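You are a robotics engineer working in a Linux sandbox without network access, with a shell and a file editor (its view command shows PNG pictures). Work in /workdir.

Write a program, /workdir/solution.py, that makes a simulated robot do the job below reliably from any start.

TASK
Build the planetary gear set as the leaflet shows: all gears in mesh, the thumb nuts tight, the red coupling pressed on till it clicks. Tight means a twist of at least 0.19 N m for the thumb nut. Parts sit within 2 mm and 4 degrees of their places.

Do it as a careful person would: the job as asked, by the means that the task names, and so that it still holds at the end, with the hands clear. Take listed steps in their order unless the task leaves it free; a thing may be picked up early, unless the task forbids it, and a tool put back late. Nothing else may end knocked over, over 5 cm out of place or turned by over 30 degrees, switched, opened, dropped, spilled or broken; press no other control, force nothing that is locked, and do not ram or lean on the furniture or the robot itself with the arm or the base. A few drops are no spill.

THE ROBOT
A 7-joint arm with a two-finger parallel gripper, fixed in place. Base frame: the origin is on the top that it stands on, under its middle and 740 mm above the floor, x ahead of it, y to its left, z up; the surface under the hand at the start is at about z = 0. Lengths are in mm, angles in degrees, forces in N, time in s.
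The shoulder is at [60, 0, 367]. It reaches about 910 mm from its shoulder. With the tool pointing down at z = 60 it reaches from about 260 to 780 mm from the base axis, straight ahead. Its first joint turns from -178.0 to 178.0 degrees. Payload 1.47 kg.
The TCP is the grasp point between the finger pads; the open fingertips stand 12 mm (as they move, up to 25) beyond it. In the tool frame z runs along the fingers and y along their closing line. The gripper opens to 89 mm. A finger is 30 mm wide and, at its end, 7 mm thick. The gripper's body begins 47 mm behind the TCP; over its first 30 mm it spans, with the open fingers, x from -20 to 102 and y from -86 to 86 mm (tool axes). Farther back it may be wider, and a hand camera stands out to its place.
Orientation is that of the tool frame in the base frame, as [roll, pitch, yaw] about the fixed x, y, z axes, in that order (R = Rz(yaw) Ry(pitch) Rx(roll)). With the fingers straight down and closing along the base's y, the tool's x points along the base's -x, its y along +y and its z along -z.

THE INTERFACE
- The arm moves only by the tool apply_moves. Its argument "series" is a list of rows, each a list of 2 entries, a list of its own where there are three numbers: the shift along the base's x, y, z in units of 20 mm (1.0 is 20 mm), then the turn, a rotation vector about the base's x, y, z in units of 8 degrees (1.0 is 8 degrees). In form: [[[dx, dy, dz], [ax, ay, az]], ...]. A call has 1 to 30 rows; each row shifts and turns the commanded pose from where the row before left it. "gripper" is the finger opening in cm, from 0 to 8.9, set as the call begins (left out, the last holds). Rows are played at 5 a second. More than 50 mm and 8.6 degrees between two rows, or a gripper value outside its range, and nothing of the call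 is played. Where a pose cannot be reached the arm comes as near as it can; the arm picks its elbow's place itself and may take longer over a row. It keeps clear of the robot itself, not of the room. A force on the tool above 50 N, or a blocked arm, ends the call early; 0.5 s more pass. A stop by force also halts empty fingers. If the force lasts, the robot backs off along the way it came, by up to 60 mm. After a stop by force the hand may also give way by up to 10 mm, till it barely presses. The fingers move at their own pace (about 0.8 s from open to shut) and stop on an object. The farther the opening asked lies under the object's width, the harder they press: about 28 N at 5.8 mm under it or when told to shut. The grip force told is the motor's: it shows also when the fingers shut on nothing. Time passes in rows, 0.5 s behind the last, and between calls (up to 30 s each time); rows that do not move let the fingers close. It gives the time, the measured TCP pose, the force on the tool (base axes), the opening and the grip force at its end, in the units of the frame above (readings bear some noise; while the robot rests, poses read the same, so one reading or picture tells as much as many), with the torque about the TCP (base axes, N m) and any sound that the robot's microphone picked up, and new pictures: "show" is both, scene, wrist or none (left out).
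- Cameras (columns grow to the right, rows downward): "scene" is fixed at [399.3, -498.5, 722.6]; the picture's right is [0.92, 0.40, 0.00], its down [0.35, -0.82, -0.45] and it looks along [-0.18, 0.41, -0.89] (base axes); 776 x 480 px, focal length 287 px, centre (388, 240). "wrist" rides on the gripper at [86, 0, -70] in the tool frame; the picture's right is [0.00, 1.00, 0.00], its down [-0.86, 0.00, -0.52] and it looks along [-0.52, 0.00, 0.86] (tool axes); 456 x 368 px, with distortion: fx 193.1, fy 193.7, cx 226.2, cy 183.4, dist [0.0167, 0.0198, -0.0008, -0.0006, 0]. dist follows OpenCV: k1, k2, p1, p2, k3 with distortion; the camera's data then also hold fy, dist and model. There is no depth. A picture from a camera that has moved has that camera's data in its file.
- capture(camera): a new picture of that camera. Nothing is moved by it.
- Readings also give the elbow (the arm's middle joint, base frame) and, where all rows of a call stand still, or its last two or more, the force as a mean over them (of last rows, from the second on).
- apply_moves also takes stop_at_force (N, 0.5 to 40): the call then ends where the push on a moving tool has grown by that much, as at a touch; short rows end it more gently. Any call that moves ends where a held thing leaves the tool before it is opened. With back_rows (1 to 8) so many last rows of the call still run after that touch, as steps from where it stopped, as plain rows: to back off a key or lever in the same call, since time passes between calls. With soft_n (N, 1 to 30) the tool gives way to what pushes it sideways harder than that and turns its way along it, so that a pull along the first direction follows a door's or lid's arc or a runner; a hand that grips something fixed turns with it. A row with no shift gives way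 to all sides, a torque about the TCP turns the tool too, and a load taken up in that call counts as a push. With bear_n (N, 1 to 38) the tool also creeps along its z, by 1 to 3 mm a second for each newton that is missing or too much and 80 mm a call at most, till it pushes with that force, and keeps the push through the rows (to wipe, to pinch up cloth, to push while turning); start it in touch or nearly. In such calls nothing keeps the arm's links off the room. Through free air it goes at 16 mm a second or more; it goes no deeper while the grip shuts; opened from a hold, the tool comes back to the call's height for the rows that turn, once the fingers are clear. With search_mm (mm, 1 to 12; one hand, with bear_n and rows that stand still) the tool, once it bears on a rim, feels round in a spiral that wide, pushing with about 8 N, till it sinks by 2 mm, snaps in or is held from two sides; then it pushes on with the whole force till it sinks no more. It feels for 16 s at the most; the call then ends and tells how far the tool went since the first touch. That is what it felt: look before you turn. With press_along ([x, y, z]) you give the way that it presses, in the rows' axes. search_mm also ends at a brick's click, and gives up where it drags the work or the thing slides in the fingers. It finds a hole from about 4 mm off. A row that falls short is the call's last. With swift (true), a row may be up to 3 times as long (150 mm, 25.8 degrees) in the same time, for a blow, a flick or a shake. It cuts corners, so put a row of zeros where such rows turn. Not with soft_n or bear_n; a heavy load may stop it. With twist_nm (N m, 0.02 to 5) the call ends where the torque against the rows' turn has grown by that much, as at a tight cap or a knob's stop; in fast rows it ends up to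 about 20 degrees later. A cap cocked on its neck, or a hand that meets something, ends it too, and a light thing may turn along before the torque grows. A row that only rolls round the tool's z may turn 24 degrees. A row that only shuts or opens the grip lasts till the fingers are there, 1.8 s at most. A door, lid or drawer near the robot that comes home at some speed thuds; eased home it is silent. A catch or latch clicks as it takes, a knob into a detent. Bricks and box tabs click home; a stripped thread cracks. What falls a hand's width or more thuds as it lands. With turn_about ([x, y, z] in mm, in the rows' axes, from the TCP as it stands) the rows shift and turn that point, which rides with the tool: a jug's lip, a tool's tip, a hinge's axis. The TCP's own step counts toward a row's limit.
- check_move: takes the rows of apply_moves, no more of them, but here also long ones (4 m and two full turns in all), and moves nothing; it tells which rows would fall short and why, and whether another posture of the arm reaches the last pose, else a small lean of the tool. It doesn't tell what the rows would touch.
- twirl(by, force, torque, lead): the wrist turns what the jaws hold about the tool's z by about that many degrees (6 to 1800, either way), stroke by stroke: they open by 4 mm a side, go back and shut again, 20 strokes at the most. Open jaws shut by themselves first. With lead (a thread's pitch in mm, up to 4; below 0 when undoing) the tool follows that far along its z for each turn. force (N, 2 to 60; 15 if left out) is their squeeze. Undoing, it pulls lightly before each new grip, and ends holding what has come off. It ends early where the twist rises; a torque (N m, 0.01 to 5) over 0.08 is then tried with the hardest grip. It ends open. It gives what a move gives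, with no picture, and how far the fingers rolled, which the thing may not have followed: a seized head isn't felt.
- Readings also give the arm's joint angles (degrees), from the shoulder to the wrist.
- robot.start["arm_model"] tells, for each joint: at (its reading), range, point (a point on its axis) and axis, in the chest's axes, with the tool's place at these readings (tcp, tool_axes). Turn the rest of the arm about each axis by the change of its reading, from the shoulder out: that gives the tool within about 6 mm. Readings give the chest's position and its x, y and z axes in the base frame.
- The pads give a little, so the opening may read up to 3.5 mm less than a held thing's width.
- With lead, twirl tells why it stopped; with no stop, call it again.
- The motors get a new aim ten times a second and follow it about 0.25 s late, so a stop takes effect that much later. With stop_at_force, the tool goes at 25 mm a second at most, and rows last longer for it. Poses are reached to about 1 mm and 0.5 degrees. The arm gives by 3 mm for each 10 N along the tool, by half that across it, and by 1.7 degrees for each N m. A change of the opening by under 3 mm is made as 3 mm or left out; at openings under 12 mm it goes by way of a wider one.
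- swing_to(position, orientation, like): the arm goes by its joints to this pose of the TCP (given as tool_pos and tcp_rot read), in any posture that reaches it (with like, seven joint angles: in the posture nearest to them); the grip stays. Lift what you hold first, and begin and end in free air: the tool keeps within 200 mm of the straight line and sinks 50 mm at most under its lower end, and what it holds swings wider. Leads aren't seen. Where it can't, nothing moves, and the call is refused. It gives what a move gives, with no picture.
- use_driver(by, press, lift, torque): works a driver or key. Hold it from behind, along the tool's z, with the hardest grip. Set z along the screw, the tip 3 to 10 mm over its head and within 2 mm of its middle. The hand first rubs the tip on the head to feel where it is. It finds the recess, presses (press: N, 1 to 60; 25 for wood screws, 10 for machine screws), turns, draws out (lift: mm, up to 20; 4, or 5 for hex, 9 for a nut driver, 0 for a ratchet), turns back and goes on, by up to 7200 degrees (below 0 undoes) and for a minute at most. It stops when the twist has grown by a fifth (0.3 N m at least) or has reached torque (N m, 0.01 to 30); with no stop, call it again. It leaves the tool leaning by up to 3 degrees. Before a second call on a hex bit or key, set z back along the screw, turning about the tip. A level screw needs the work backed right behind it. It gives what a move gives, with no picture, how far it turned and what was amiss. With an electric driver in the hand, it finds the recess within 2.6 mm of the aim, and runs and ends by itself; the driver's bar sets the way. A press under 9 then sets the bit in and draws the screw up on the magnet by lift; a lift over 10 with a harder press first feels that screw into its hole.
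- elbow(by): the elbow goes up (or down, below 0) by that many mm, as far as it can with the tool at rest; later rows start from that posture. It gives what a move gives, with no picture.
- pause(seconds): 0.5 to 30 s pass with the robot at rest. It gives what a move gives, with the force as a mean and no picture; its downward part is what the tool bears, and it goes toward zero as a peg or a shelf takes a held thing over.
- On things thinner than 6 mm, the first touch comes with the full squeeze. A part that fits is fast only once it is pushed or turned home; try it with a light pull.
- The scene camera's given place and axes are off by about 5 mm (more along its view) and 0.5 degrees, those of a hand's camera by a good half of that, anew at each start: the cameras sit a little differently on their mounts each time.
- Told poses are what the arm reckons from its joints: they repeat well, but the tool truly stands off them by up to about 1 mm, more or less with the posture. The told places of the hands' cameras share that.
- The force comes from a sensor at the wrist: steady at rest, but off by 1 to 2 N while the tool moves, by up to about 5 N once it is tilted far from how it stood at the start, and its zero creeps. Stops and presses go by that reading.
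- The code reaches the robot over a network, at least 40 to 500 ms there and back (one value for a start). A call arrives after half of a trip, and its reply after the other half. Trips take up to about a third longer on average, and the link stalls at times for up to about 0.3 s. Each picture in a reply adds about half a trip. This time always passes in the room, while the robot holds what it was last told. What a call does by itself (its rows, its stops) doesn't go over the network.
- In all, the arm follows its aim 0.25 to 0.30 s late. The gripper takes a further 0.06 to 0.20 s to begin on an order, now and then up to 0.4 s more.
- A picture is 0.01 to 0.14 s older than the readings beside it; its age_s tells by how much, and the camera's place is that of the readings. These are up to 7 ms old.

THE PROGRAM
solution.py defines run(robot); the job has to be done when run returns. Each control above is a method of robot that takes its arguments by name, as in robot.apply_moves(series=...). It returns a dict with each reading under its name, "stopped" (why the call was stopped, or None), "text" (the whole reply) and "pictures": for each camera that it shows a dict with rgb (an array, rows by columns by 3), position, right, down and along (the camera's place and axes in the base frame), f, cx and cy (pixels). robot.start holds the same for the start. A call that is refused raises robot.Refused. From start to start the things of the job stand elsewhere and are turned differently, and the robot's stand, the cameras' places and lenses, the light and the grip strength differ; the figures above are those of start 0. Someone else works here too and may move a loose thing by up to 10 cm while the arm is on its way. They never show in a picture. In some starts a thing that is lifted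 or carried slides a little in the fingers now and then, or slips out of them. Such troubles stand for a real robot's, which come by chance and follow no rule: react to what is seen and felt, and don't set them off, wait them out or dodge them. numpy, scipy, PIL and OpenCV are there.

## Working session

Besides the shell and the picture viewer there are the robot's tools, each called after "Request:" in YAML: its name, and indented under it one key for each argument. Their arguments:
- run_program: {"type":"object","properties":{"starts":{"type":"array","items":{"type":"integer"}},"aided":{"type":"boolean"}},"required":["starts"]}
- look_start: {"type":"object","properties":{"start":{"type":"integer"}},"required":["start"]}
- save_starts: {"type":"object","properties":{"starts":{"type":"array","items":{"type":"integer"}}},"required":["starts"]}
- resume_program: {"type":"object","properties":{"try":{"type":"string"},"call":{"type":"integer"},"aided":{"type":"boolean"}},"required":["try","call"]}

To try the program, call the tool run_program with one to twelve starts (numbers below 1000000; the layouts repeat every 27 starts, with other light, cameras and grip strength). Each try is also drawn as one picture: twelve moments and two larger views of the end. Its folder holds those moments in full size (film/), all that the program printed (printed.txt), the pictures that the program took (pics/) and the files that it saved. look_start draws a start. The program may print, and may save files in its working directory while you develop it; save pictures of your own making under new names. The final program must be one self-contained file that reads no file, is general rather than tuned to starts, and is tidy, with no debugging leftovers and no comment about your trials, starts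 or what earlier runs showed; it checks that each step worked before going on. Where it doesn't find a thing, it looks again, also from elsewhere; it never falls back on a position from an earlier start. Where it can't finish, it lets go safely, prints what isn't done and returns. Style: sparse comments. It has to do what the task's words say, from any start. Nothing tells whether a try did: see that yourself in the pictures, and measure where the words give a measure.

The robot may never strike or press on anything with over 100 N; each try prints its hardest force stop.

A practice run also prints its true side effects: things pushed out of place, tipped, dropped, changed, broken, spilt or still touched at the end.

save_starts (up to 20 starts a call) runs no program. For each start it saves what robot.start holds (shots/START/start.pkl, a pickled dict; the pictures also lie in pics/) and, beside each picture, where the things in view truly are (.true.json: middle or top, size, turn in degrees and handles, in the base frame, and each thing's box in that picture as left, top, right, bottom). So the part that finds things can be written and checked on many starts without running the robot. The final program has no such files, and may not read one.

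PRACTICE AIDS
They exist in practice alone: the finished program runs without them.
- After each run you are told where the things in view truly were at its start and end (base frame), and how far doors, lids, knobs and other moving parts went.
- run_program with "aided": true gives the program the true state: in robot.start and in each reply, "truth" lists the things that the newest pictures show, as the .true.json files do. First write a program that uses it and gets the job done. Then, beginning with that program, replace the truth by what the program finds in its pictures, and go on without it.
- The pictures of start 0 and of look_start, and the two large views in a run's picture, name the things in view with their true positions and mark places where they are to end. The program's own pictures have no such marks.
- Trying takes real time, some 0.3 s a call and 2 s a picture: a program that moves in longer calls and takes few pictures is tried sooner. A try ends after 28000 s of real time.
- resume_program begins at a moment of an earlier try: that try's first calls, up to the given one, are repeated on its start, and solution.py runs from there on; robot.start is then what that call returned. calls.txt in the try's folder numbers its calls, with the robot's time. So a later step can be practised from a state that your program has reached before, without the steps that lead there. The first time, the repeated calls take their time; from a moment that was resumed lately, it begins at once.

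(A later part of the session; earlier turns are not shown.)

```bash
cd /workdir && ls && wc -l src/*.py && diff -rq src src_v9; cat dev/build.sh
```

```text
dev
pics
runs
shots
solution.py
src
src_v1
src_v2
src_v3
src_v4
src_v5
src_v6
src_v7
src_v8
src_v9
start0
   321 src/a_geom.py
   524 src/b_vision.py
   149 src/c_arm.py
   485 src/d_plan.py
   676 src/e_job.py
  2155 total
#!/bin/bash
# dev/build.sh [final]
cd /workdir; cat src/a_geom.py src/b_vision.py src/c_arm.py src/d_plan.py src/e_job.py > solution.py
[ "$1" = final ] || cat dev/rec.py dev/aid.py >> solution.py
python3 -c "import solution"
```

```bash
cd /workdir && cat src/e_job.py | head -520
```

```text
# ---------------------------------------------------------------- the job

# Views of the bench: the hand's distance from the base, its offset to the side, its height and its tilt.
SURVEY = [(200, 0, 150, -22), (290, 70, 190, 5), (290, -70, 190, 5), (440, -80, 190, 22), (440, 80, 190, 22),
          (630, 70, 190, 30), (630, -70, 190, 30), (430, 0, 300, 20)]
TWISTS = {"planet": (6, -6, 12, 3, -3), "sun": (6, -6, 12, -12, 3), "cover": (1.5, -1.5, 3, -3)}
TIGHT, TIGHTEN = 0.24, 0.33
STROKE = 100.0
# What hangs from the hand travels above the tallest loose part.
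LEVEL = 72
PATIENCE = 6000


class Job:
    def __init__(self, robot):
        self.arm, pictures = Arm(robot), robot.start["pictures"]
        self.first_views = [View(pictures["scene"]), View(pictures["wrist"], None, self.arm.pose, self.arm.opening)]
        self.site = Site(Pose(np.array([2000.0, 0, 0])))
        self.planner = Planner(self.arm, self.site)
        self.held, self.width = None, 0.0
        self.surveyed, self.lost = False, []

    # -------- moving

    def raised(self, tool, level):
        """The pose, lifted till the hand and what it holds are above a level."""
        points = corners([*hand_boxes(self.arm.opening), *hand_boxes(20)])
        points = points if self.held is None else np.vstack([points, self.held.skin[::5]])
        return tool.moved(UP * max(level - tool(points)[:, 2].min(), 0))

    def gap(self, tool, obstacles, opening=None):
        gap = box_gap(tool, hand_boxes(opening or self.arm.opening), obstacles)
        if self.held is not None:
            gap = min(gap, Thing(self.held.kind, tool @ self.held.pose).gaps(obstacles).min())
        return gap

    def route(self, goal, opening=None, step=42.0):
        """Up, round at a height that clears all that is known, and down again."""
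        arm, obstacles, best = self.arm, self.site.obstacles(), (-1, None)
        obstacles = obstacles[obstacles[:, 2] > LEVEL - 15]
        # The way round the leaflet leads over the middle of the bench.
        middle = self.over_bench((arm.radius(arm.pose.p) + arm.radius(goal.p)) / 2, 0, 0, 0)
        for via, level in product(([], [middle]), range(LEVEL, 200, 12)):
            stops = [self.raised(tool, level) for tool in [arm.pose, *via, goal]]
            across = [self.raised(tool, level) for a, b in zip(stops, stops[1:]) for tool in arm.arc(a, b, step)]
            swept = [tool for a, b in zip(stops[:1] + across, across) for tool in line(a, b, 15)]
            gap = min(self.gap(tool, obstacles, each) for tool in stops[:1] + swept for each in {opening, None})
            if gap > best[0]:
                best = (gap, line(arm.pose, stops[0], step) + across + line(across[-1], goal, step))
            if gap > 9:
                break
        return best[1]

    def check_motion(self):
        if self.held is not None and self.arm.opening < self.width - 4.5:
            self.lost.append(Thing(self.held.kind, self.arm.pose @ self.held.pose))
            self.held = None
            raise Slip(f"the {self.lost[-1].kind} slipped out of the fingers")

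    def travel(self, goal, opening=None):
        arm = self.arm
        options = {} if opening is None else {"gripper": min(opening / 10, 8.9)}
        heavy = self.held is not None and self.held.kind == "ring"
        arrived = arm.follow(self.route(self.raised(goal, LEVEL - 4), opening, 20 if heavy else 42), **options)
        self.check_motion()
        if arrived and np.linalg.norm(goal.p - arm.pose.p) > 3:
            self.feel(goal, 8)
        if not arrived or np.linalg.norm(goal.p - arm.pose.p) > 6:
            raise Trouble(f"the arm did not get through: {arm.stopped or 'out of reach'}")

    def feel(self, goal, force=5.0, step=5.0):
        """Moves until something is touched; tells how much of the way was left."""
        way = unit(goal.p - self.arm.pose.p)
        self.arm.move(goal, step, stop_at_force=force)
        self.check_motion()
        return float((goal.p - self.arm.pose.p) @ way)

    def withdraw(self, height):
        """Rises straight up, or first comes out from under the robot's own plate."""
        start, obstacles = self.arm.pose, self.site.obstacles(near=self.arm.pose.p)

        def way(shift):
            out = start.moved(shift)
            return (line(start, start.moved(UP * 3)) + line(start.moved(UP * 3), out, 12)
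                    + line(out, out.moved(UP * (110 - shift[2])), 20))

        if min(self.gap(start.moved(UP * z), self.site.stand) for z in range(0, 110, 10)) < 5:
            headings = self.arm.azimuth(start.p) + np.arange(-90, 91, 30)
            shifts = [polar(*option) for option in product((20, 40, 65), headings, (4, 15, 30, 45))]
            shifts += [UP * 3 - 55 * start.axis]
            path = way(max(shifts, key=lambda shift: -0.02 * np.linalg.norm(shift) + sum(
                min(self.gap(tool, obstacles), 7) - 7 for tool in way(shift))))
            self.arm.follow(path[:-1], stop_at_force=12)
        else:
            top = start.moved(UP * height)
            if not self.arm.follow(line(start, start.moved(UP * 12), 6) + [top]) and self.held is None:
                self.arm.move(top, stop_at_force=12)
        self.check_motion()

    def over_bench(self, radius, side, z, tilt):
        ahead = self.arm.azimuth(self.site.carrier.p)
        return hand_pose(self.arm.shoulder * (1, 1, 0) + polar(radius, ahead, z) + polar(side, ahead + 90), ahead, tilt)

    def straighten(self):
        """Brings the elbow and the wrist back to their plain posture once they have wandered off."""
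        arm, home = self.arm, self.over_bench(420, 0, 330, 0)
        if abs(arm.joints[2]) > 40 or abs(arm.joints[4]) > 65:
            arm.follow(self.route(home))
            for _ in range(2):
                try:
                    arm.swing(home)
                    break
                except Trouble:
                    arm.call("elbow", by=150)
            self.check_motion()

    # -------- looking

    def find_carrier(self):
        arm, views = self.arm, self.first_views
        arm.move(arm.pose.moved(UP * max(380 - arm.pose.p[2], 0)), gripper=8.9)
        for roll in (None, -90, 0, 90, 0):
            if roll is not None:
                azimuth = arm.azimuth(arm.pose.p)
                arm.swing(hand_pose(polar(290, azimuth, 400) + arm.shoulder * (1, 1, 0), azimuth + roll))
                arm.wait(show="both")
                views = [View(arm.reply["pictures"]["scene"]), arm.look()]
            score, pose = max((carrier_guess(view) for view in views), key=lambda found: found[0])
            if score > 0.4:
                self.site.carrier = pose
                arm.swing(self.over_bench(arm.radius(pose.p) - 30, 0, 330, 0))
                if self.place_carrier(range(0, 360, 3)):
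                    return
        raise Trouble("the carrier was not found")

    def place_carrier(self, turns):
        """Finds the carrier anew from above its last place."""
        arm, site = self.arm, self.site
        for roll in (0, 50):
            heading = arm.azimuth(site.carrier.p) + roll
            self.travel(hand_pose(site.carrier.p + UP * 215 - polar(45, heading), heading))
            view, shape = arm.look(), site.assembly()
            for centre in (carrier_spot(view), site.carrier.p):
                pose = edge_search([view], shape, spun(Pose(centre, site.carrier.R), turns), disc(16, 2))
                pose = edge_fit([view], shape, pose, freedom(3, 3, 3, yaw=3))
                if edge_scores([view], shape, pose)[0] > 0.45:
                    site.carrier = Pose(pose.p * (1, 1, 0), pose.R)
                    return True
        return False

    def calibrate(self):
        arm, site, views = self.arm, self.site, []
        for roll in (100, 0, -100):
            heading = arm.azimuth(site.carrier.p) + roll
            self.travel(hand_pose(site.carrier.p + UP * 100 - polar(15, heading), heading))
            views.append(arm.look())
        # Only the square outline tells the carrier's three thirds apart.
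        score, mount, pose = max((fit_mount(views, pose) for pose in spun(site.carrier, (0, 120, 240))),
                                 key=lambda fit: fit[0])
        if score < 0.42:
            raise Trouble("the pictures of the carrier do not agree")
        arm.mount, site.carrier = mount, pose

    def survey(self, shift=0):
        arm, site, views = self.arm, self.site, []
        self.straighten()
        stops = [(radius + shift, side, z, tilt) for radius, side, z, tilt in SURVEY]
        if self.lost:
            along, side, _ = spin(-arm.azimuth(site.carrier.p)) @ (self.lost[-1].middle - arm.shoulder)
            radius, tilt = np.clip(along - 70, 270, 700), np.interp(along, (300, 500, 800), (0, 15, 30))
            stops += [(radius, np.clip(side, -40, 40) + aside, 135, tilt) for aside in (-50, 50)]
        for stop in stops:
            self.travel(self.over_bench(*stop), 89)
            views.append(arm.look())
        before = self.lost[::-1] + [thing for thing in site.loose if thing.score > SURE and thing not in self.lost]
        site.survey(views)
        self.surveyed, self.lost = True, []
        for old in before:
            expected = min(sum(thing.kind == old.kind for thing in before), site.wanted(old.kind))
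            there = any(thing.score > SURE and level_gap(thing.middle, old.middle) < 10 for thing in site.loose)
            if site.count(old.kind, SURE) < expected and not there:
                spots = [old.middle] + [site.carrier.p] * int(40 < level_gap(old.middle, site.carrier.p) < 170)
                if not any(self.hunt(old, spot) for spot in spots):
                    self.lost.append(old)

    def hunt(self, thing, spot):
        """Looks from all round for a part that may lie on or against other things; tells whether it was found."""
        arm, site, views = self.arm, self.site, []
        distance = level_gap(spot, site.carrier.p)
        spot = spot * (1, 1, 0) + UP * (15 + 0.4 * site.assembly().height * (distance < 60))
        for tool in self.planner.lookouts(spot):
            if arm.can_follow(self.route(tool, 89)):
                self.travel(tool, 89)
                views.append(arm.look())
        if len(views) < 2:
            return False
        if distance < 130 and not self.track(views) and self.place_carrier(range(-45, 46, 3)):
            self.track(views)
        known = [other for other in site.things() if other not in site.loose or other.score > SURE]
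        stray = Hunt(views, thing.kind, spot, known).best()
        # Bare steel on its side shows faint edges; it counts where it was expected.
        expected = (thing.lying and np.linalg.norm(stray.middle - thing.middle) < 10
                    and stray.pose.axis @ thing.pose.axis > 0.94)
        if stray.score + 0.08 * (expected - site.doubts(stray)) < STRAY:
            return False
        thing.pose = stray.pose.moved(UP * max(-stray.skin[:, 2].min(), 0))
        thing.score, thing.stray = stray.score + SURE, True
        others = [other for other in site.loose if other.score > SURE or level_gap(thing.skin, other.middle).min() > 10]
        rivals = [other for other in others if other.kind == thing.kind]
        if rivals and len(rivals) >= site.wanted(thing.kind):
            others.remove(min(rivals, key=lambda other: other.score))
        site.loose = [thing] + others
        return True

    def track(self, views):
        """Follows the carrier and the turn of the ring."""
        site, shape = self.site, self.site.assembly()
        if self.held is not None:
            shape = shape.behind(self.held.shape, site.carrier.inverse() @ views[0].tool @ self.held.pose)
        pose = edge_search(views, shape, [site.carrier], disc(4, 1))
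        pose = edge_fit(views, shape, pose, freedom(2, 2, 1, yaw=2))
        if edge_scores(views, shape, pose)[0] < 0.3:
            return False
        site.carrier = pose
        if 0 < len(site.built) < 9:
            site.built[0].pose = self.match(views[0], site.built[0]).pose
        return True

    def match(self, view, part):
        """Draws a part of the assembly onto its edges."""
        site, period = self.site, PERIODS.get(part.kind)
        shape = part.shape.behind(site.assembly(part), part.pose.inverse())
        turns = np.arange(-period / 2, period / 2, period / 12) if part.kind in TEETH else [0]
        pose = edge_search([view], shape, spun(site.carrier @ part.pose, turns), disc(1, 0.5))
        pose = edge_fit([view], shape, pose, freedom(0.4, 0.4, yaw=bool(period)), (1.5, 1.5))
        score = float(edge_scores([view], shape, pose)[0])
        return Thing(part.kind, Pose(part.pose.p, site.carrier.R.T @ pose.R), score)

    def inspect(self, seat):
        """Looks at a place on the carrier from up to three sides; yields the views."""
        arm, site = self.arm, self.site
        for roll in (0, -80, 80):
            spot = site.carrier(seat.p * (0.5, 0.5, 0))
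            heading, height = arm.azimuth(spot) + roll, max(site.assembly().height + 45, seat.p[2] + 80)
            self.travel(hand_pose(spot + UP * height - polar(10, heading), heading, 5), 70)
            view = arm.look()
            if self.track([view]):
                yield view
            elif not self.place_carrier(range(-45, 46, 3)):
                raise Trouble("the carrier is not in its place")

    def seated(self, kind, seat):
        """The part as it is seen on its seat, if it is there."""
        for view in self.inspect(seat):
            part = self.match(view, Thing(kind, seat))
            if part.score > 0.42:
                return part
        site, part = self.site, Thing(kind, self.site.carrier @ seat)
        self.lost = [thing for thing in self.lost if thing.kind != kind]
        if not self.hunt(part, part.pose.p):
            self.lost.append(part)
        elif np.linalg.norm(part.pose.p - site.carrier(seat.p)) < 1.5 and part.pose.lean < 4:
            site.loose.remove(part)
            return Thing(kind, Pose(seat.p, spin(part.pose.yaw - site.carrier.yaw)))
        return None

    def watch_hold(self, view):
        """Follows the held part, which may slide or swivel between the pads."""
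        arm, held, tool, fits = self.arm, self.held, view.tool, hold_fits(view, self.held)
        rate = lambda seen: np.array([edge_scores([seen], held.shape, seen.tool @ fit)[0] for fit in fits])
        scores = rate(view)
        if scores[1] > scores[0] + 0.05:
            # Another background tells a true change from a chance likeness.
            arm.move(tool.moved(UP * 35))
            self.check_motion()
            scores = (scores + 2 * rate(arm.look())) / 3
            self.feel(tool, 8)
        best = int(scores[1] > scores[0] + (0.04 if held.pose.lean > 150 else 0.12))
        self.held = Thing(held.kind, fits[best], float(scores[best]))

    # -------- handling

    def plan(self, thing, dragging=False):
        for grasp in self.planner.grasps(thing, bound=SLIDING * (0.5 + dragging)):
            if self.arm.can_follow(self.route(grasp.hover, grasp.opening) + [grasp.tool]):
                return grasp
        return None

    def dismiss(self, thing, why):
        self.site.dismissed.append(Thing(thing.kind, thing.pose))
        self.site.bumps = []
        self.lost.append(thing)
        raise Trouble(f"the {thing.kind} {why}")

    def sight(self, thing):
        """Places a loose part and its neighbours exactly from close by."""
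        views, site = [self.arm.look()], self.site
        for other in site.loose:
            if other is not thing and not other.stray and level_gap(other.middle, thing.middle) < 110:
                fit = appraise(views, other, 4)
                other.pose = fit.pose if fit.score > 1.05 else other.pose
        fit = appraise(views, thing, 6)
        for lean, foot in RESTS[thing.kind]:
            rival = appraise(views, best_fit(views, thing.kind, thing.middle, lean, foot), 3)
            if rival.score > fit.score + 0.1 and site.vacant(rival.middle, thing):
                fit = rival
        edges = edge_scores(views, fit.shape, fit.pose)[0]
        rating = fit.score + 0.4 * (not views[0].looks_down_on(fit.pose([0, 0, fit.shape.height / 2])))
        if edges < CRISP.get(thing.kind, 0.5) or (edges < 0.45 and rating < 0.68):
            site.loose.remove(thing)
            if rating > 0.45 and self.hunt(thing, fit.middle):
                return
            if rating < SURE:
                self.dismiss(thing, "is not where it was seen")
            site.loose.append(thing)
        thing.pose = fit.pose

    def approach(self, thing, dragging=False):
        """Brings the open hand over a part; gives the grasp, if a closer look still leaves room for one."""
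        arm = self.arm
        for looks in range(4):
            grasp = self.plan(thing, dragging)
            if grasp is None or (looks and np.linalg.norm(turn_between(arm.pose.R, grasp.tool.R)) < 15
                                 and np.linalg.norm(arm.pose.p - grasp.hover.p) < 20):
                break
            self.travel(grasp.hover, grasp.opening)
            if thing.stray or looks == 3:
                break
            self.sight(thing)
        return grasp

    def fumbled(self, thing, grasp, why):
        """Keeps the next grasp away from where the fingertips have been."""
        tips = grid([-8, 8], np.array([-1, 1]) * (grasp.opening / 2 + 4), [tip_reach(grasp.opening)])
        self.site.bumps.append(self.arm.pose(tips))
        self.lost.append(thing)
        raise Trouble(f"the fingers {why} the {thing.kind}")

    def grasp(self, thing, grasp):
        arm = self.arm
        arm.move(grasp.hover, gripper=min(grasp.opening / 10, 8.9))
        # The ring needs all the depth that the bench allows.
        deeper = 3.0 * (thing.kind == "ring")
        left = self.feel(grasp.tool.moved(deeper * grasp.tool.axis), 4) - deeper
        if left > 3:
            self.fumbled(thing, grasp, "met something on their way to")
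        if arm.stopped:
            arm.move(arm.pose.moved(UP * 0.6))
        arm.grip(0)
        if abs(arm.opening + 0.5 - grasp.width) > 3.5:
            self.site.dismissed.append(Thing(thing.kind, thing.pose))
            self.fumbled(thing, grasp, "missed")
        # The pads have squared and centred the part.
        pose, planned = arm.pose.inverse() @ thing.pose, grasp.held
        if abs(pose.axis[1]) < 0.7:
            pose = pose.moved(0, np.degrees(np.cross(pose.axis, unit(pose.axis * (1, 0, 1)))))
        if thing.kind != "ring":
            pose.p[1] = planned.p[1]
        self.site.loose.remove(thing)
        self.held, self.width, self.site.bumps = Thing(thing.kind, pose), arm.opening, []

    def release(self, extra):
        self.held = None
        self.arm.grip(self.arm.opening + extra)
        self.withdraw(40)

    def set_down(self, shunned=None):
        """Puts the held part on the bench, as near to upright as its hold allows."""
        arm, planner = self.arm, self.planner
        self.straighten()
        self.watch_hold(arm.look())
        place = planner.resting_place(self.held, self.width, shunned, lambda tool: arm.can_follow(self.route(tool)))
        self.travel(planner.rest_pose(self.held, self.width, *place).moved(UP * 20))
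        self.watch_hold(arm.look())
        tool = planner.rest_pose(self.held, self.width, *place)
        arm.settle(tool.moved(UP * 15), 0.8)
        if self.feel(tool.moved(-UP * 8), 6 if self.held.kind == "ring" else 3, 2.5) > 15:
            self.site.bumps.append((arm.pose @ self.held.pose)(self.held.shape.skin[::20]) * (1, 1, 0))
            raise Trouble(f"the spot for the {self.held.kind} is not bare")
        thing = Thing(self.held.kind, arm.pose @ self.held.pose).settled()
        self.release(12)
        self.site.loose.append(thing)

    def pull_in(self, ring):
        """Slides the ring, which is too heavy for a tilted hand, into easy reach."""
        shift = self.planner.drag(ring)
        grasp = None if shift is None else self.approach(ring, True)
        if grasp is None:
            return False
        self.grasp(ring, grasp)
        self.arm.move(self.arm.pose.moved(shift + UP * 0.5), 5, stop_at_force=15)
        ring = Thing("ring", self.arm.pose @ self.held.pose).settled()
        self.release(12)
        self.site.loose.append(ring)
        return True

    def lift(self, thing):
        """Picks a part up if there is room for that."""
        grasp = self.approach(thing)
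        if grasp is not None:
            self.grasp(thing, grasp)
            if thing.stray and self.feel(self.arm.pose.moved(UP * 20), 14) > 3:
                self.release(6)
                self.dismiss(thing, "is stuck")
            self.withdraw(45)
        return grasp is not None

    def clear_away(self, others, thing):
        """Moves one of the parts that are in a thing's way."""
        for other in others:
            if self.lift(other):
                self.set_down(thing.middle)
                return True
        return False

    def nudge(self, thing):
        """Shifts a part that the fingers cannot get around by drawing a fingertip over it."""
        arm, plan = self.arm, self.planner.nudge(thing)
        if plan is None or not arm.can_follow(self.route(plan[0])):
            return False
        tool, shift = plan
        self.travel(tool.moved(UP * 20), 5)
        self.feel(tool.moved(-UP * 4), 3, 2.5)
        arm.move(arm.pose.moved(-UP * 1.2))
        arm.move(arm.pose.moved(shift - UP * 0.5), 3, stop_at_force=8)
        self.withdraw(45)
        return True

    def take_off(self, stray):
        """Takes the latest part that carries no other off again, to get at what has fallen among them."""
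        site, built = self.site, self.site.built
        if level_gap(stray.middle, site.carrier.p) > 55 or not site.wanted("cover"):
            return False
        for k in range(len(built) - 1, 0, -1):
            if all(level_gap(later.pose.p, built[k].pose.p) > 1 for later in built[k + 1:]):
                part = Thing(built[k].kind, site.carrier @ built[k].pose, 2 * SURE, stray=True)
                site.built, site.loose = built[:k] + built[k + 1:], site.loose + [part]
                if self.clear_away([part], stray):
                    return True
                site.built, site.loose = built, site.loose[:-1]
        return False

    def make_way(self, thing):
        ring, grasps = thing.kind == "ring", self.planner.grasps
        others = sorted((other for other in self.site.loose
                         if other is not thing and level_gap(other.skin, thing.middle).min() < 170),
                        key=lambda other: level_gap(other.middle, thing.middle))
        if (self.clear_away((other for other in others[:4] if grasps(thing, [other], 1)), thing)
                or (ring and self.pull_in(thing))
                or (grasps(thing, others, 1, SLIDING * (0.5 + ring)) and self.clear_away(others, thing))):
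            return
        if not (self.take_off(thing) or self.nudge(thing)):
            self.dismiss(thing, "cannot be reached")
        self.lost.append(thing)
        self.surveyed, self.site.bumps = False, []

    def choose(self, kind):
        """What has fallen onto the carrier, else the easiest part of a kind: it may be in the way of the others."""
        site = self.site
        for shift in (0, 35):
            if not self.surveyed:
                self.survey(shift)
                spots = [hint.middle for hint in site.hints if hint.kind == kind][:1 + bool(shift)] + [site.carrier.p]
                for spot in spots:
                    if not site.count(kind):
                        self.hunt(Thing(kind, site.carrier), spot)
            things = [thing for thing in site.loose if thing.stray and level_gap(thing.middle, site.carrier.p) < 80]
            things = things or [thing for thing in site.loose if thing.kind == kind]
            if things:
                return min(things, key=lambda thing: abs(self.arm.radius(thing.middle) - 450) - 1000 * thing.stray
                           + 300 * (not thing.upright) + 600 * max(1.1 - thing.score, 0))
            self.surveyed = False
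        raise Trouble(f"no {kind} was found")

    # -------- fitting

    def letting_go(self, kind, index):
        seat = self.site.seat(kind, index)
        return self.site.carrier @ seat.moved(UP * (HEIGHTS[kind][1] - seat.p[2]))

    def insert(self, kind, index, angle):
        """Brings the held part onto its seat; tells whether it went far enough to be let go."""
        arm, (_, goal, caught, clear) = self.arm, HEIGHTS[kind]
        period = PERIODS[kind] if kind in TWISTS else 360

        def tool(height, twist=0.0):
            seat = self.letting_go(kind, index)
            near = (arm.pose @ self.held.pose).yaw if twist is not None else seat.yaw + angle
            turned = near - seat.yaw - (wrap(near - seat.yaw, period) if kind in TWISTS else 0) + (twist or 0)
            return spun(seat, [turned])[0].moved(UP * height) @ self.held.pose.inverse()

        self.travel(tool(max(clear, 74) - goal, None))
        for height in sorted({max(clear, 74) - goal, clear - goal}, reverse=True):
            if arm.pose.p[2] - tool(height).p[2] > 3:
                arm.move(tool(arm.pose.p[2] - tool(0).p[2]))
                if self.feel(tool(height)) > 2.5:
                    return False
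            view = arm.look()
            self.check_motion()
            self.watch_hold(view)
            if not self.track([view]):
                if not self.place_carrier(range(-45, 46, 3)):
                    raise Trouble("the carrier is not in its place")
                return False
        home = tool(0)
        arm.settle(home.moved(UP * (clear - goal)))
        twists, pushes = list(TWISTS.get(kind, ())), [] if kind == "ring" else [False, True, True]
        pivot = Pose(self.letting_go(kind, index).p)
        high = self.feel(home.moved(-UP * 6), 5, 2.5) - 6
        while high > 1.5:
            if twists and high < 20:
                twisted = pivot @ Pose(np.zeros(3), spin(twists.pop(0))) @ pivot.inverse() @ home
                arm.follow([arm.pose.moved(UP * 2), twisted.moved(UP * (high + 2))])
                high = self.feel(twisted.moved(-UP * 6), 5, 2.5) - 6
            elif pushes:
                searching = pushes.pop(0)
                if searching:
                    arm.wait(3, bear_n=8, search_mm=4, press_along=[0, 0, -1])
```

```bash
cd /workdir && sed -n 520,680p src/e_job.py; grep -n "def hold_fits" -A40 src/b_vision.py
```

```text
                    arm.wait(3, bear_n=8, search_mm=4, press_along=[0, 0, -1])
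                    self.check_motion()
                # A touch also ends the sideways pull that a search leaves behind.
                self.feel(arm.pose.moved(UP * (home.p[2] - 6 - arm.pose.p[2])), 2 if searching else 6, 1.5)
                high = arm.pose.p[2] - home.p[2]
            else:
                break
        return -4.5 < high < caught - goal

    def wring(self, rest, last_heading):
        """Turns the gripped nut in small steps till it is tight or the stroke ends; tells the twist that it held."""
        arm, twists, held = self.arm, [0.0, 0.0], 0.0
        while held < TIGHTEN and wrap(heading_of(arm.pose) - last_heading) > -6 and len(twists) < 40:
            arm.roll(-2)
            twists.append(arm.moment[2] - rest)
            held = max(held, np.mean(twists[-3:]))
        return held

    def tighten(self, seat):
        """Runs a nut down in strokes that keep the fingers off the sun's shaft; tells whether it is there."""
        arm, site = self.arm, self.site
        if not any(self.match(view, Thing("nut", seat.moved(UP * height))).score > 0.42
                   for view in self.inspect(seat) for height in (6.5, 3, 0)):
            return False
        centre = site.carrier(seat.p * (1, 1, 0) + UP * (70 + 25))
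        outward = bearing(centre - site.carrier.p)
        heading = min((outward, outward + 180), key=lambda h: abs(wrap(h - arm.azimuth(centre))))
        tool = hand_pose(centre, heading)
        self.travel(tool.moved(UP * 22), 36)
        arm.settle(tool.moved(UP * 22))
        if self.feel(tool) > 2:
            self.withdraw(40)
            return False
        arm.settle(tool)
        twist, rests = 0.0, []
        for stroke in range(34):
            rests.append(arm.moment[2])
            arm.grip(0)
            if abs(arm.opening - 24) > 3:
                self.release(10)
                return False
            pace = 4.5 if twist > 0.08 else 9 if stroke > 18 else 22
            arm.roll(wrap(heading - STROKE / 2 - heading_of(arm.pose) + 90) - 90, pace, twist_nm=0.1)
            if arm.stopped:
                before, twist = twist, max(twist, self.wring(np.mean(rests[-6:]), heading - STROKE / 2))
                if twist > TIGHTEN or before > TIGHT:
                    break
            arm.roll(wrap(heading + STROKE / 2 - heading_of(arm.pose) - 90) + 90, after=3, gripper=3.0)
        self.release(7)
        if twist < TIGHT:
            raise Trouble(f"the nut holds only {twist:.2f} N m")
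        return True

    def press_coupling(self, seat):
        """Presses on the lugs with the fingertips, giving way sideways; tells whether the coupling went home."""
        next(self.inspect(seat), None)
        arm, carrier = self.arm, self.site.carrier
        home = hand_pose(carrier(seat.p + UP * (26 + tip_reach(4.5))), arm.azimuth(carrier.p))
        self.travel(home.moved(UP * 20), 4.5)
        arm.settle(home.moved(UP * 20))
        arm.wait(3)
        rest, arm.heard = arm.force, ""
        self.feel(home.moved(-UP * 5), 4, 2.5)
        for _ in range(30):
            push, off = arm.force - rest, arm.pose.p - home.p
            if "snap" in arm.heard or "click" in arm.heard or push[2] > 30 or level_gap(off, 0) > 5 or off[2] < -3:
                break
            arm.move(arm.pose.moved(push * (0.1, 0.1, 0) - UP * 1.2))
        high = arm.pose.p[2] - home.p[2]
        self.withdraw(40)
        return abs(high) < 2

    def recover(self):
        """Gets the hand empty and clear."""
        self.surveyed = False
        for _ in range(2):
            try:
                if self.held is not None:
                    self.withdraw(45)
                    return self.set_down()
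            except MISHAPS as trouble:
                print(trouble)
        if self.held is not None:
            self.lost.append(Thing(self.held.kind, self.arm.pose @ self.held.pose))
            self.held = None
            self.feel(self.arm.pose.moved(-UP * 150))
        return self.release(6)

    def fit(self, kind, index):
        """One try at getting a part from the bench onto its seat; tells whether it was let go there."""
        thing = self.choose(kind)
        self.straighten()
        if not self.lift(thing):
            self.make_way(thing)
            return False
        for _ in range(3 * (thing.kind == kind)):
            angle = self.planner.fitting(self.held, self.width, self.letting_go(kind, index))
            if angle is None:
                break
            if self.insert(kind, index, angle):
                self.release(6)
                return True
            self.withdraw(45)
        self.set_down()
        return False

    def secure(self, kind, seat):
        """Makes a placed part fast where it needs that; gives the part once it is seen on its seat."""
        fasten = {"nut": self.tighten, "coupling": self.press_coupling}.get(kind)
        if fasten is None or fasten(seat) or fasten(seat):
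            return self.seated(kind, seat)
        self.lost.append(Thing(kind, self.site.carrier @ seat))
        return None

    def step(self, kind, index):
        """Works at a step till it is done or an earlier one is open again."""
        site, placed, troubles = self.site, False, 0
        while site.open_steps()[:1] == [(kind, index)]:
            if troubles == 12 or self.arm.reply["clock"] > PATIENCE:
                raise Trouble(f"the {kind} could not be fitted")
            try:
                placed = placed or self.fit(kind, index)
                part = self.secure(kind, site.seat(kind, index)) if placed else None
                if part is not None:
                    site.built.append(part)
                elif placed:
                    placed = False
                    raise Trouble(f"the {kind} is not on its seat")
            except MISHAPS as trouble:
                print(f"{kind}: {trouble}")
                troubles += 1
                # What slips right over its seat may fall onto it.
                placed |= (isinstance(trouble, Slip) and self.lost[-1].kind == kind
                           and level_gap(self.lost[-1].middle, self.letting_go(kind, index).p) < 15)
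                self.recover()

    def build(self):
        for attempt in range(3):
            try:
                self.find_carrier()
                self.calibrate()
                break
            except MISHAPS:
                if attempt == 2:
                    raise
        while self.site.open_steps():
            self.step(*self.site.open_steps()[0])


def run(robot):
    job = Job(robot)
    try:
        job.build()
        print("The gear set is built.")
    except MISHAPS as trouble:
        print(f"Stopped: {trouble}. Not done:", ", ".join(kind for kind, _ in job.site.open_steps()))
    job.arm.move(job.arm.pose.moved(UP * max(260 - job.arm.pose.p[2], 0)))
358:def hold_fits(view, held):
359-    """Two guesses at a held part's pose in the tool frame: near the last one, and slid or swivelled."""
360-    tool, shape, pose = view.tool, held.shape, view.tool @ held.pose
361-    axes = spin(bearing(tool.R[:, 1]) + 90)
362-    pivot = held.pose.inverse()([0, 0, 18])
363-    shifts = lambda along, z: grid(np.arange(-along, along + 0.5), [-1, 0, 1], z) @ axes.T
364-
365-    def swivelled(poses, angles, axis):
366-        centre = pose(pivot)
367-        return [Pose(centre, turn(tool.R[:, axis] * angle)) @ each.moved(-centre) for each in poses for angle in angles]
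368-
369-    if held.kind == "ring":
370-        # The pads settle between its teeth, and its far side droops.
371-        free = freedom(1, 0.5, 0.4, 1.5, 1.5, 1, axes)
372-        drooping = swivelled(spun(pose, np.arange(-4.2, 4.3, 1.05)), (-3, -1.5, 0, 1.5, 3), 0)
373-        pose = edge_search([view], shape, drooping, shifts(4, [0]))
374-    else:
375-        pivot = UP * np.clip(pivot[2], 0, shape.height)
376-        free = freedom(0.7, 0.6, 0.5, 0.5, 1.5, 2 * (held.kind in PERIODS), axes)
377-        free = free if pose.lean < 20 else free[:5]
378-    slid = edge_search([view], shape, swivelled([pose], range(-24, 25, 4), 1), shifts(1, np.arange(-14, 2)))
379-    return [tool.inverse() @ edge_fit([view], shape, start, free * (1, 1, gain, 1, 1, 1), pivot=pivot)
380-            for start, gain in ((pose, 1), (slid, 3))]
381-
382-
383-# How many guesses are kept, how much the edges are blurred and how far the guesses are then varied.
384-HUNT_ROUNDS = [(4000, 2.5, 2.5), (2000, 2.5, 2), (1000, 2, 1.6), (600, 1.6, 1.3),
385-               (300, 1.3, 1), (150, 1, 0.7), (100, 1, 0)]
386-
387-
388-def strange_edges(view, known):
389-    """The edges that the known things do not explain, as vectors of twice their normal's angle."""
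390-    gx, gy = (cv2.Sobel(view.tones, -1, k, 1 - k) / 8 for k in (1, 0))
391-    doubled = np.dstack([(gx * gx - gy * gy).sum(2), (2 * gx * gy).sum(2)])
392-    weight = cv2.erode(view.clear, np.ones((3, 3)))
393-    for thing in known:
394-        _, pixels, normals = view.edges(among(thing, known), thing.pose)
395-        ends = pixels[:, None] + normals[:, None, ::-1] * [[2.5, -2.5], [-2.5, 2.5]]
396-        cv2.polylines(weight, (16 * ends).round().astype(np.int32), False, 0.3, 2, shift=4)
397-    return doubled * (weight / (np.linalg.norm(doubled, axis=2) + 0.025 ** 2))[..., None]
398-
```

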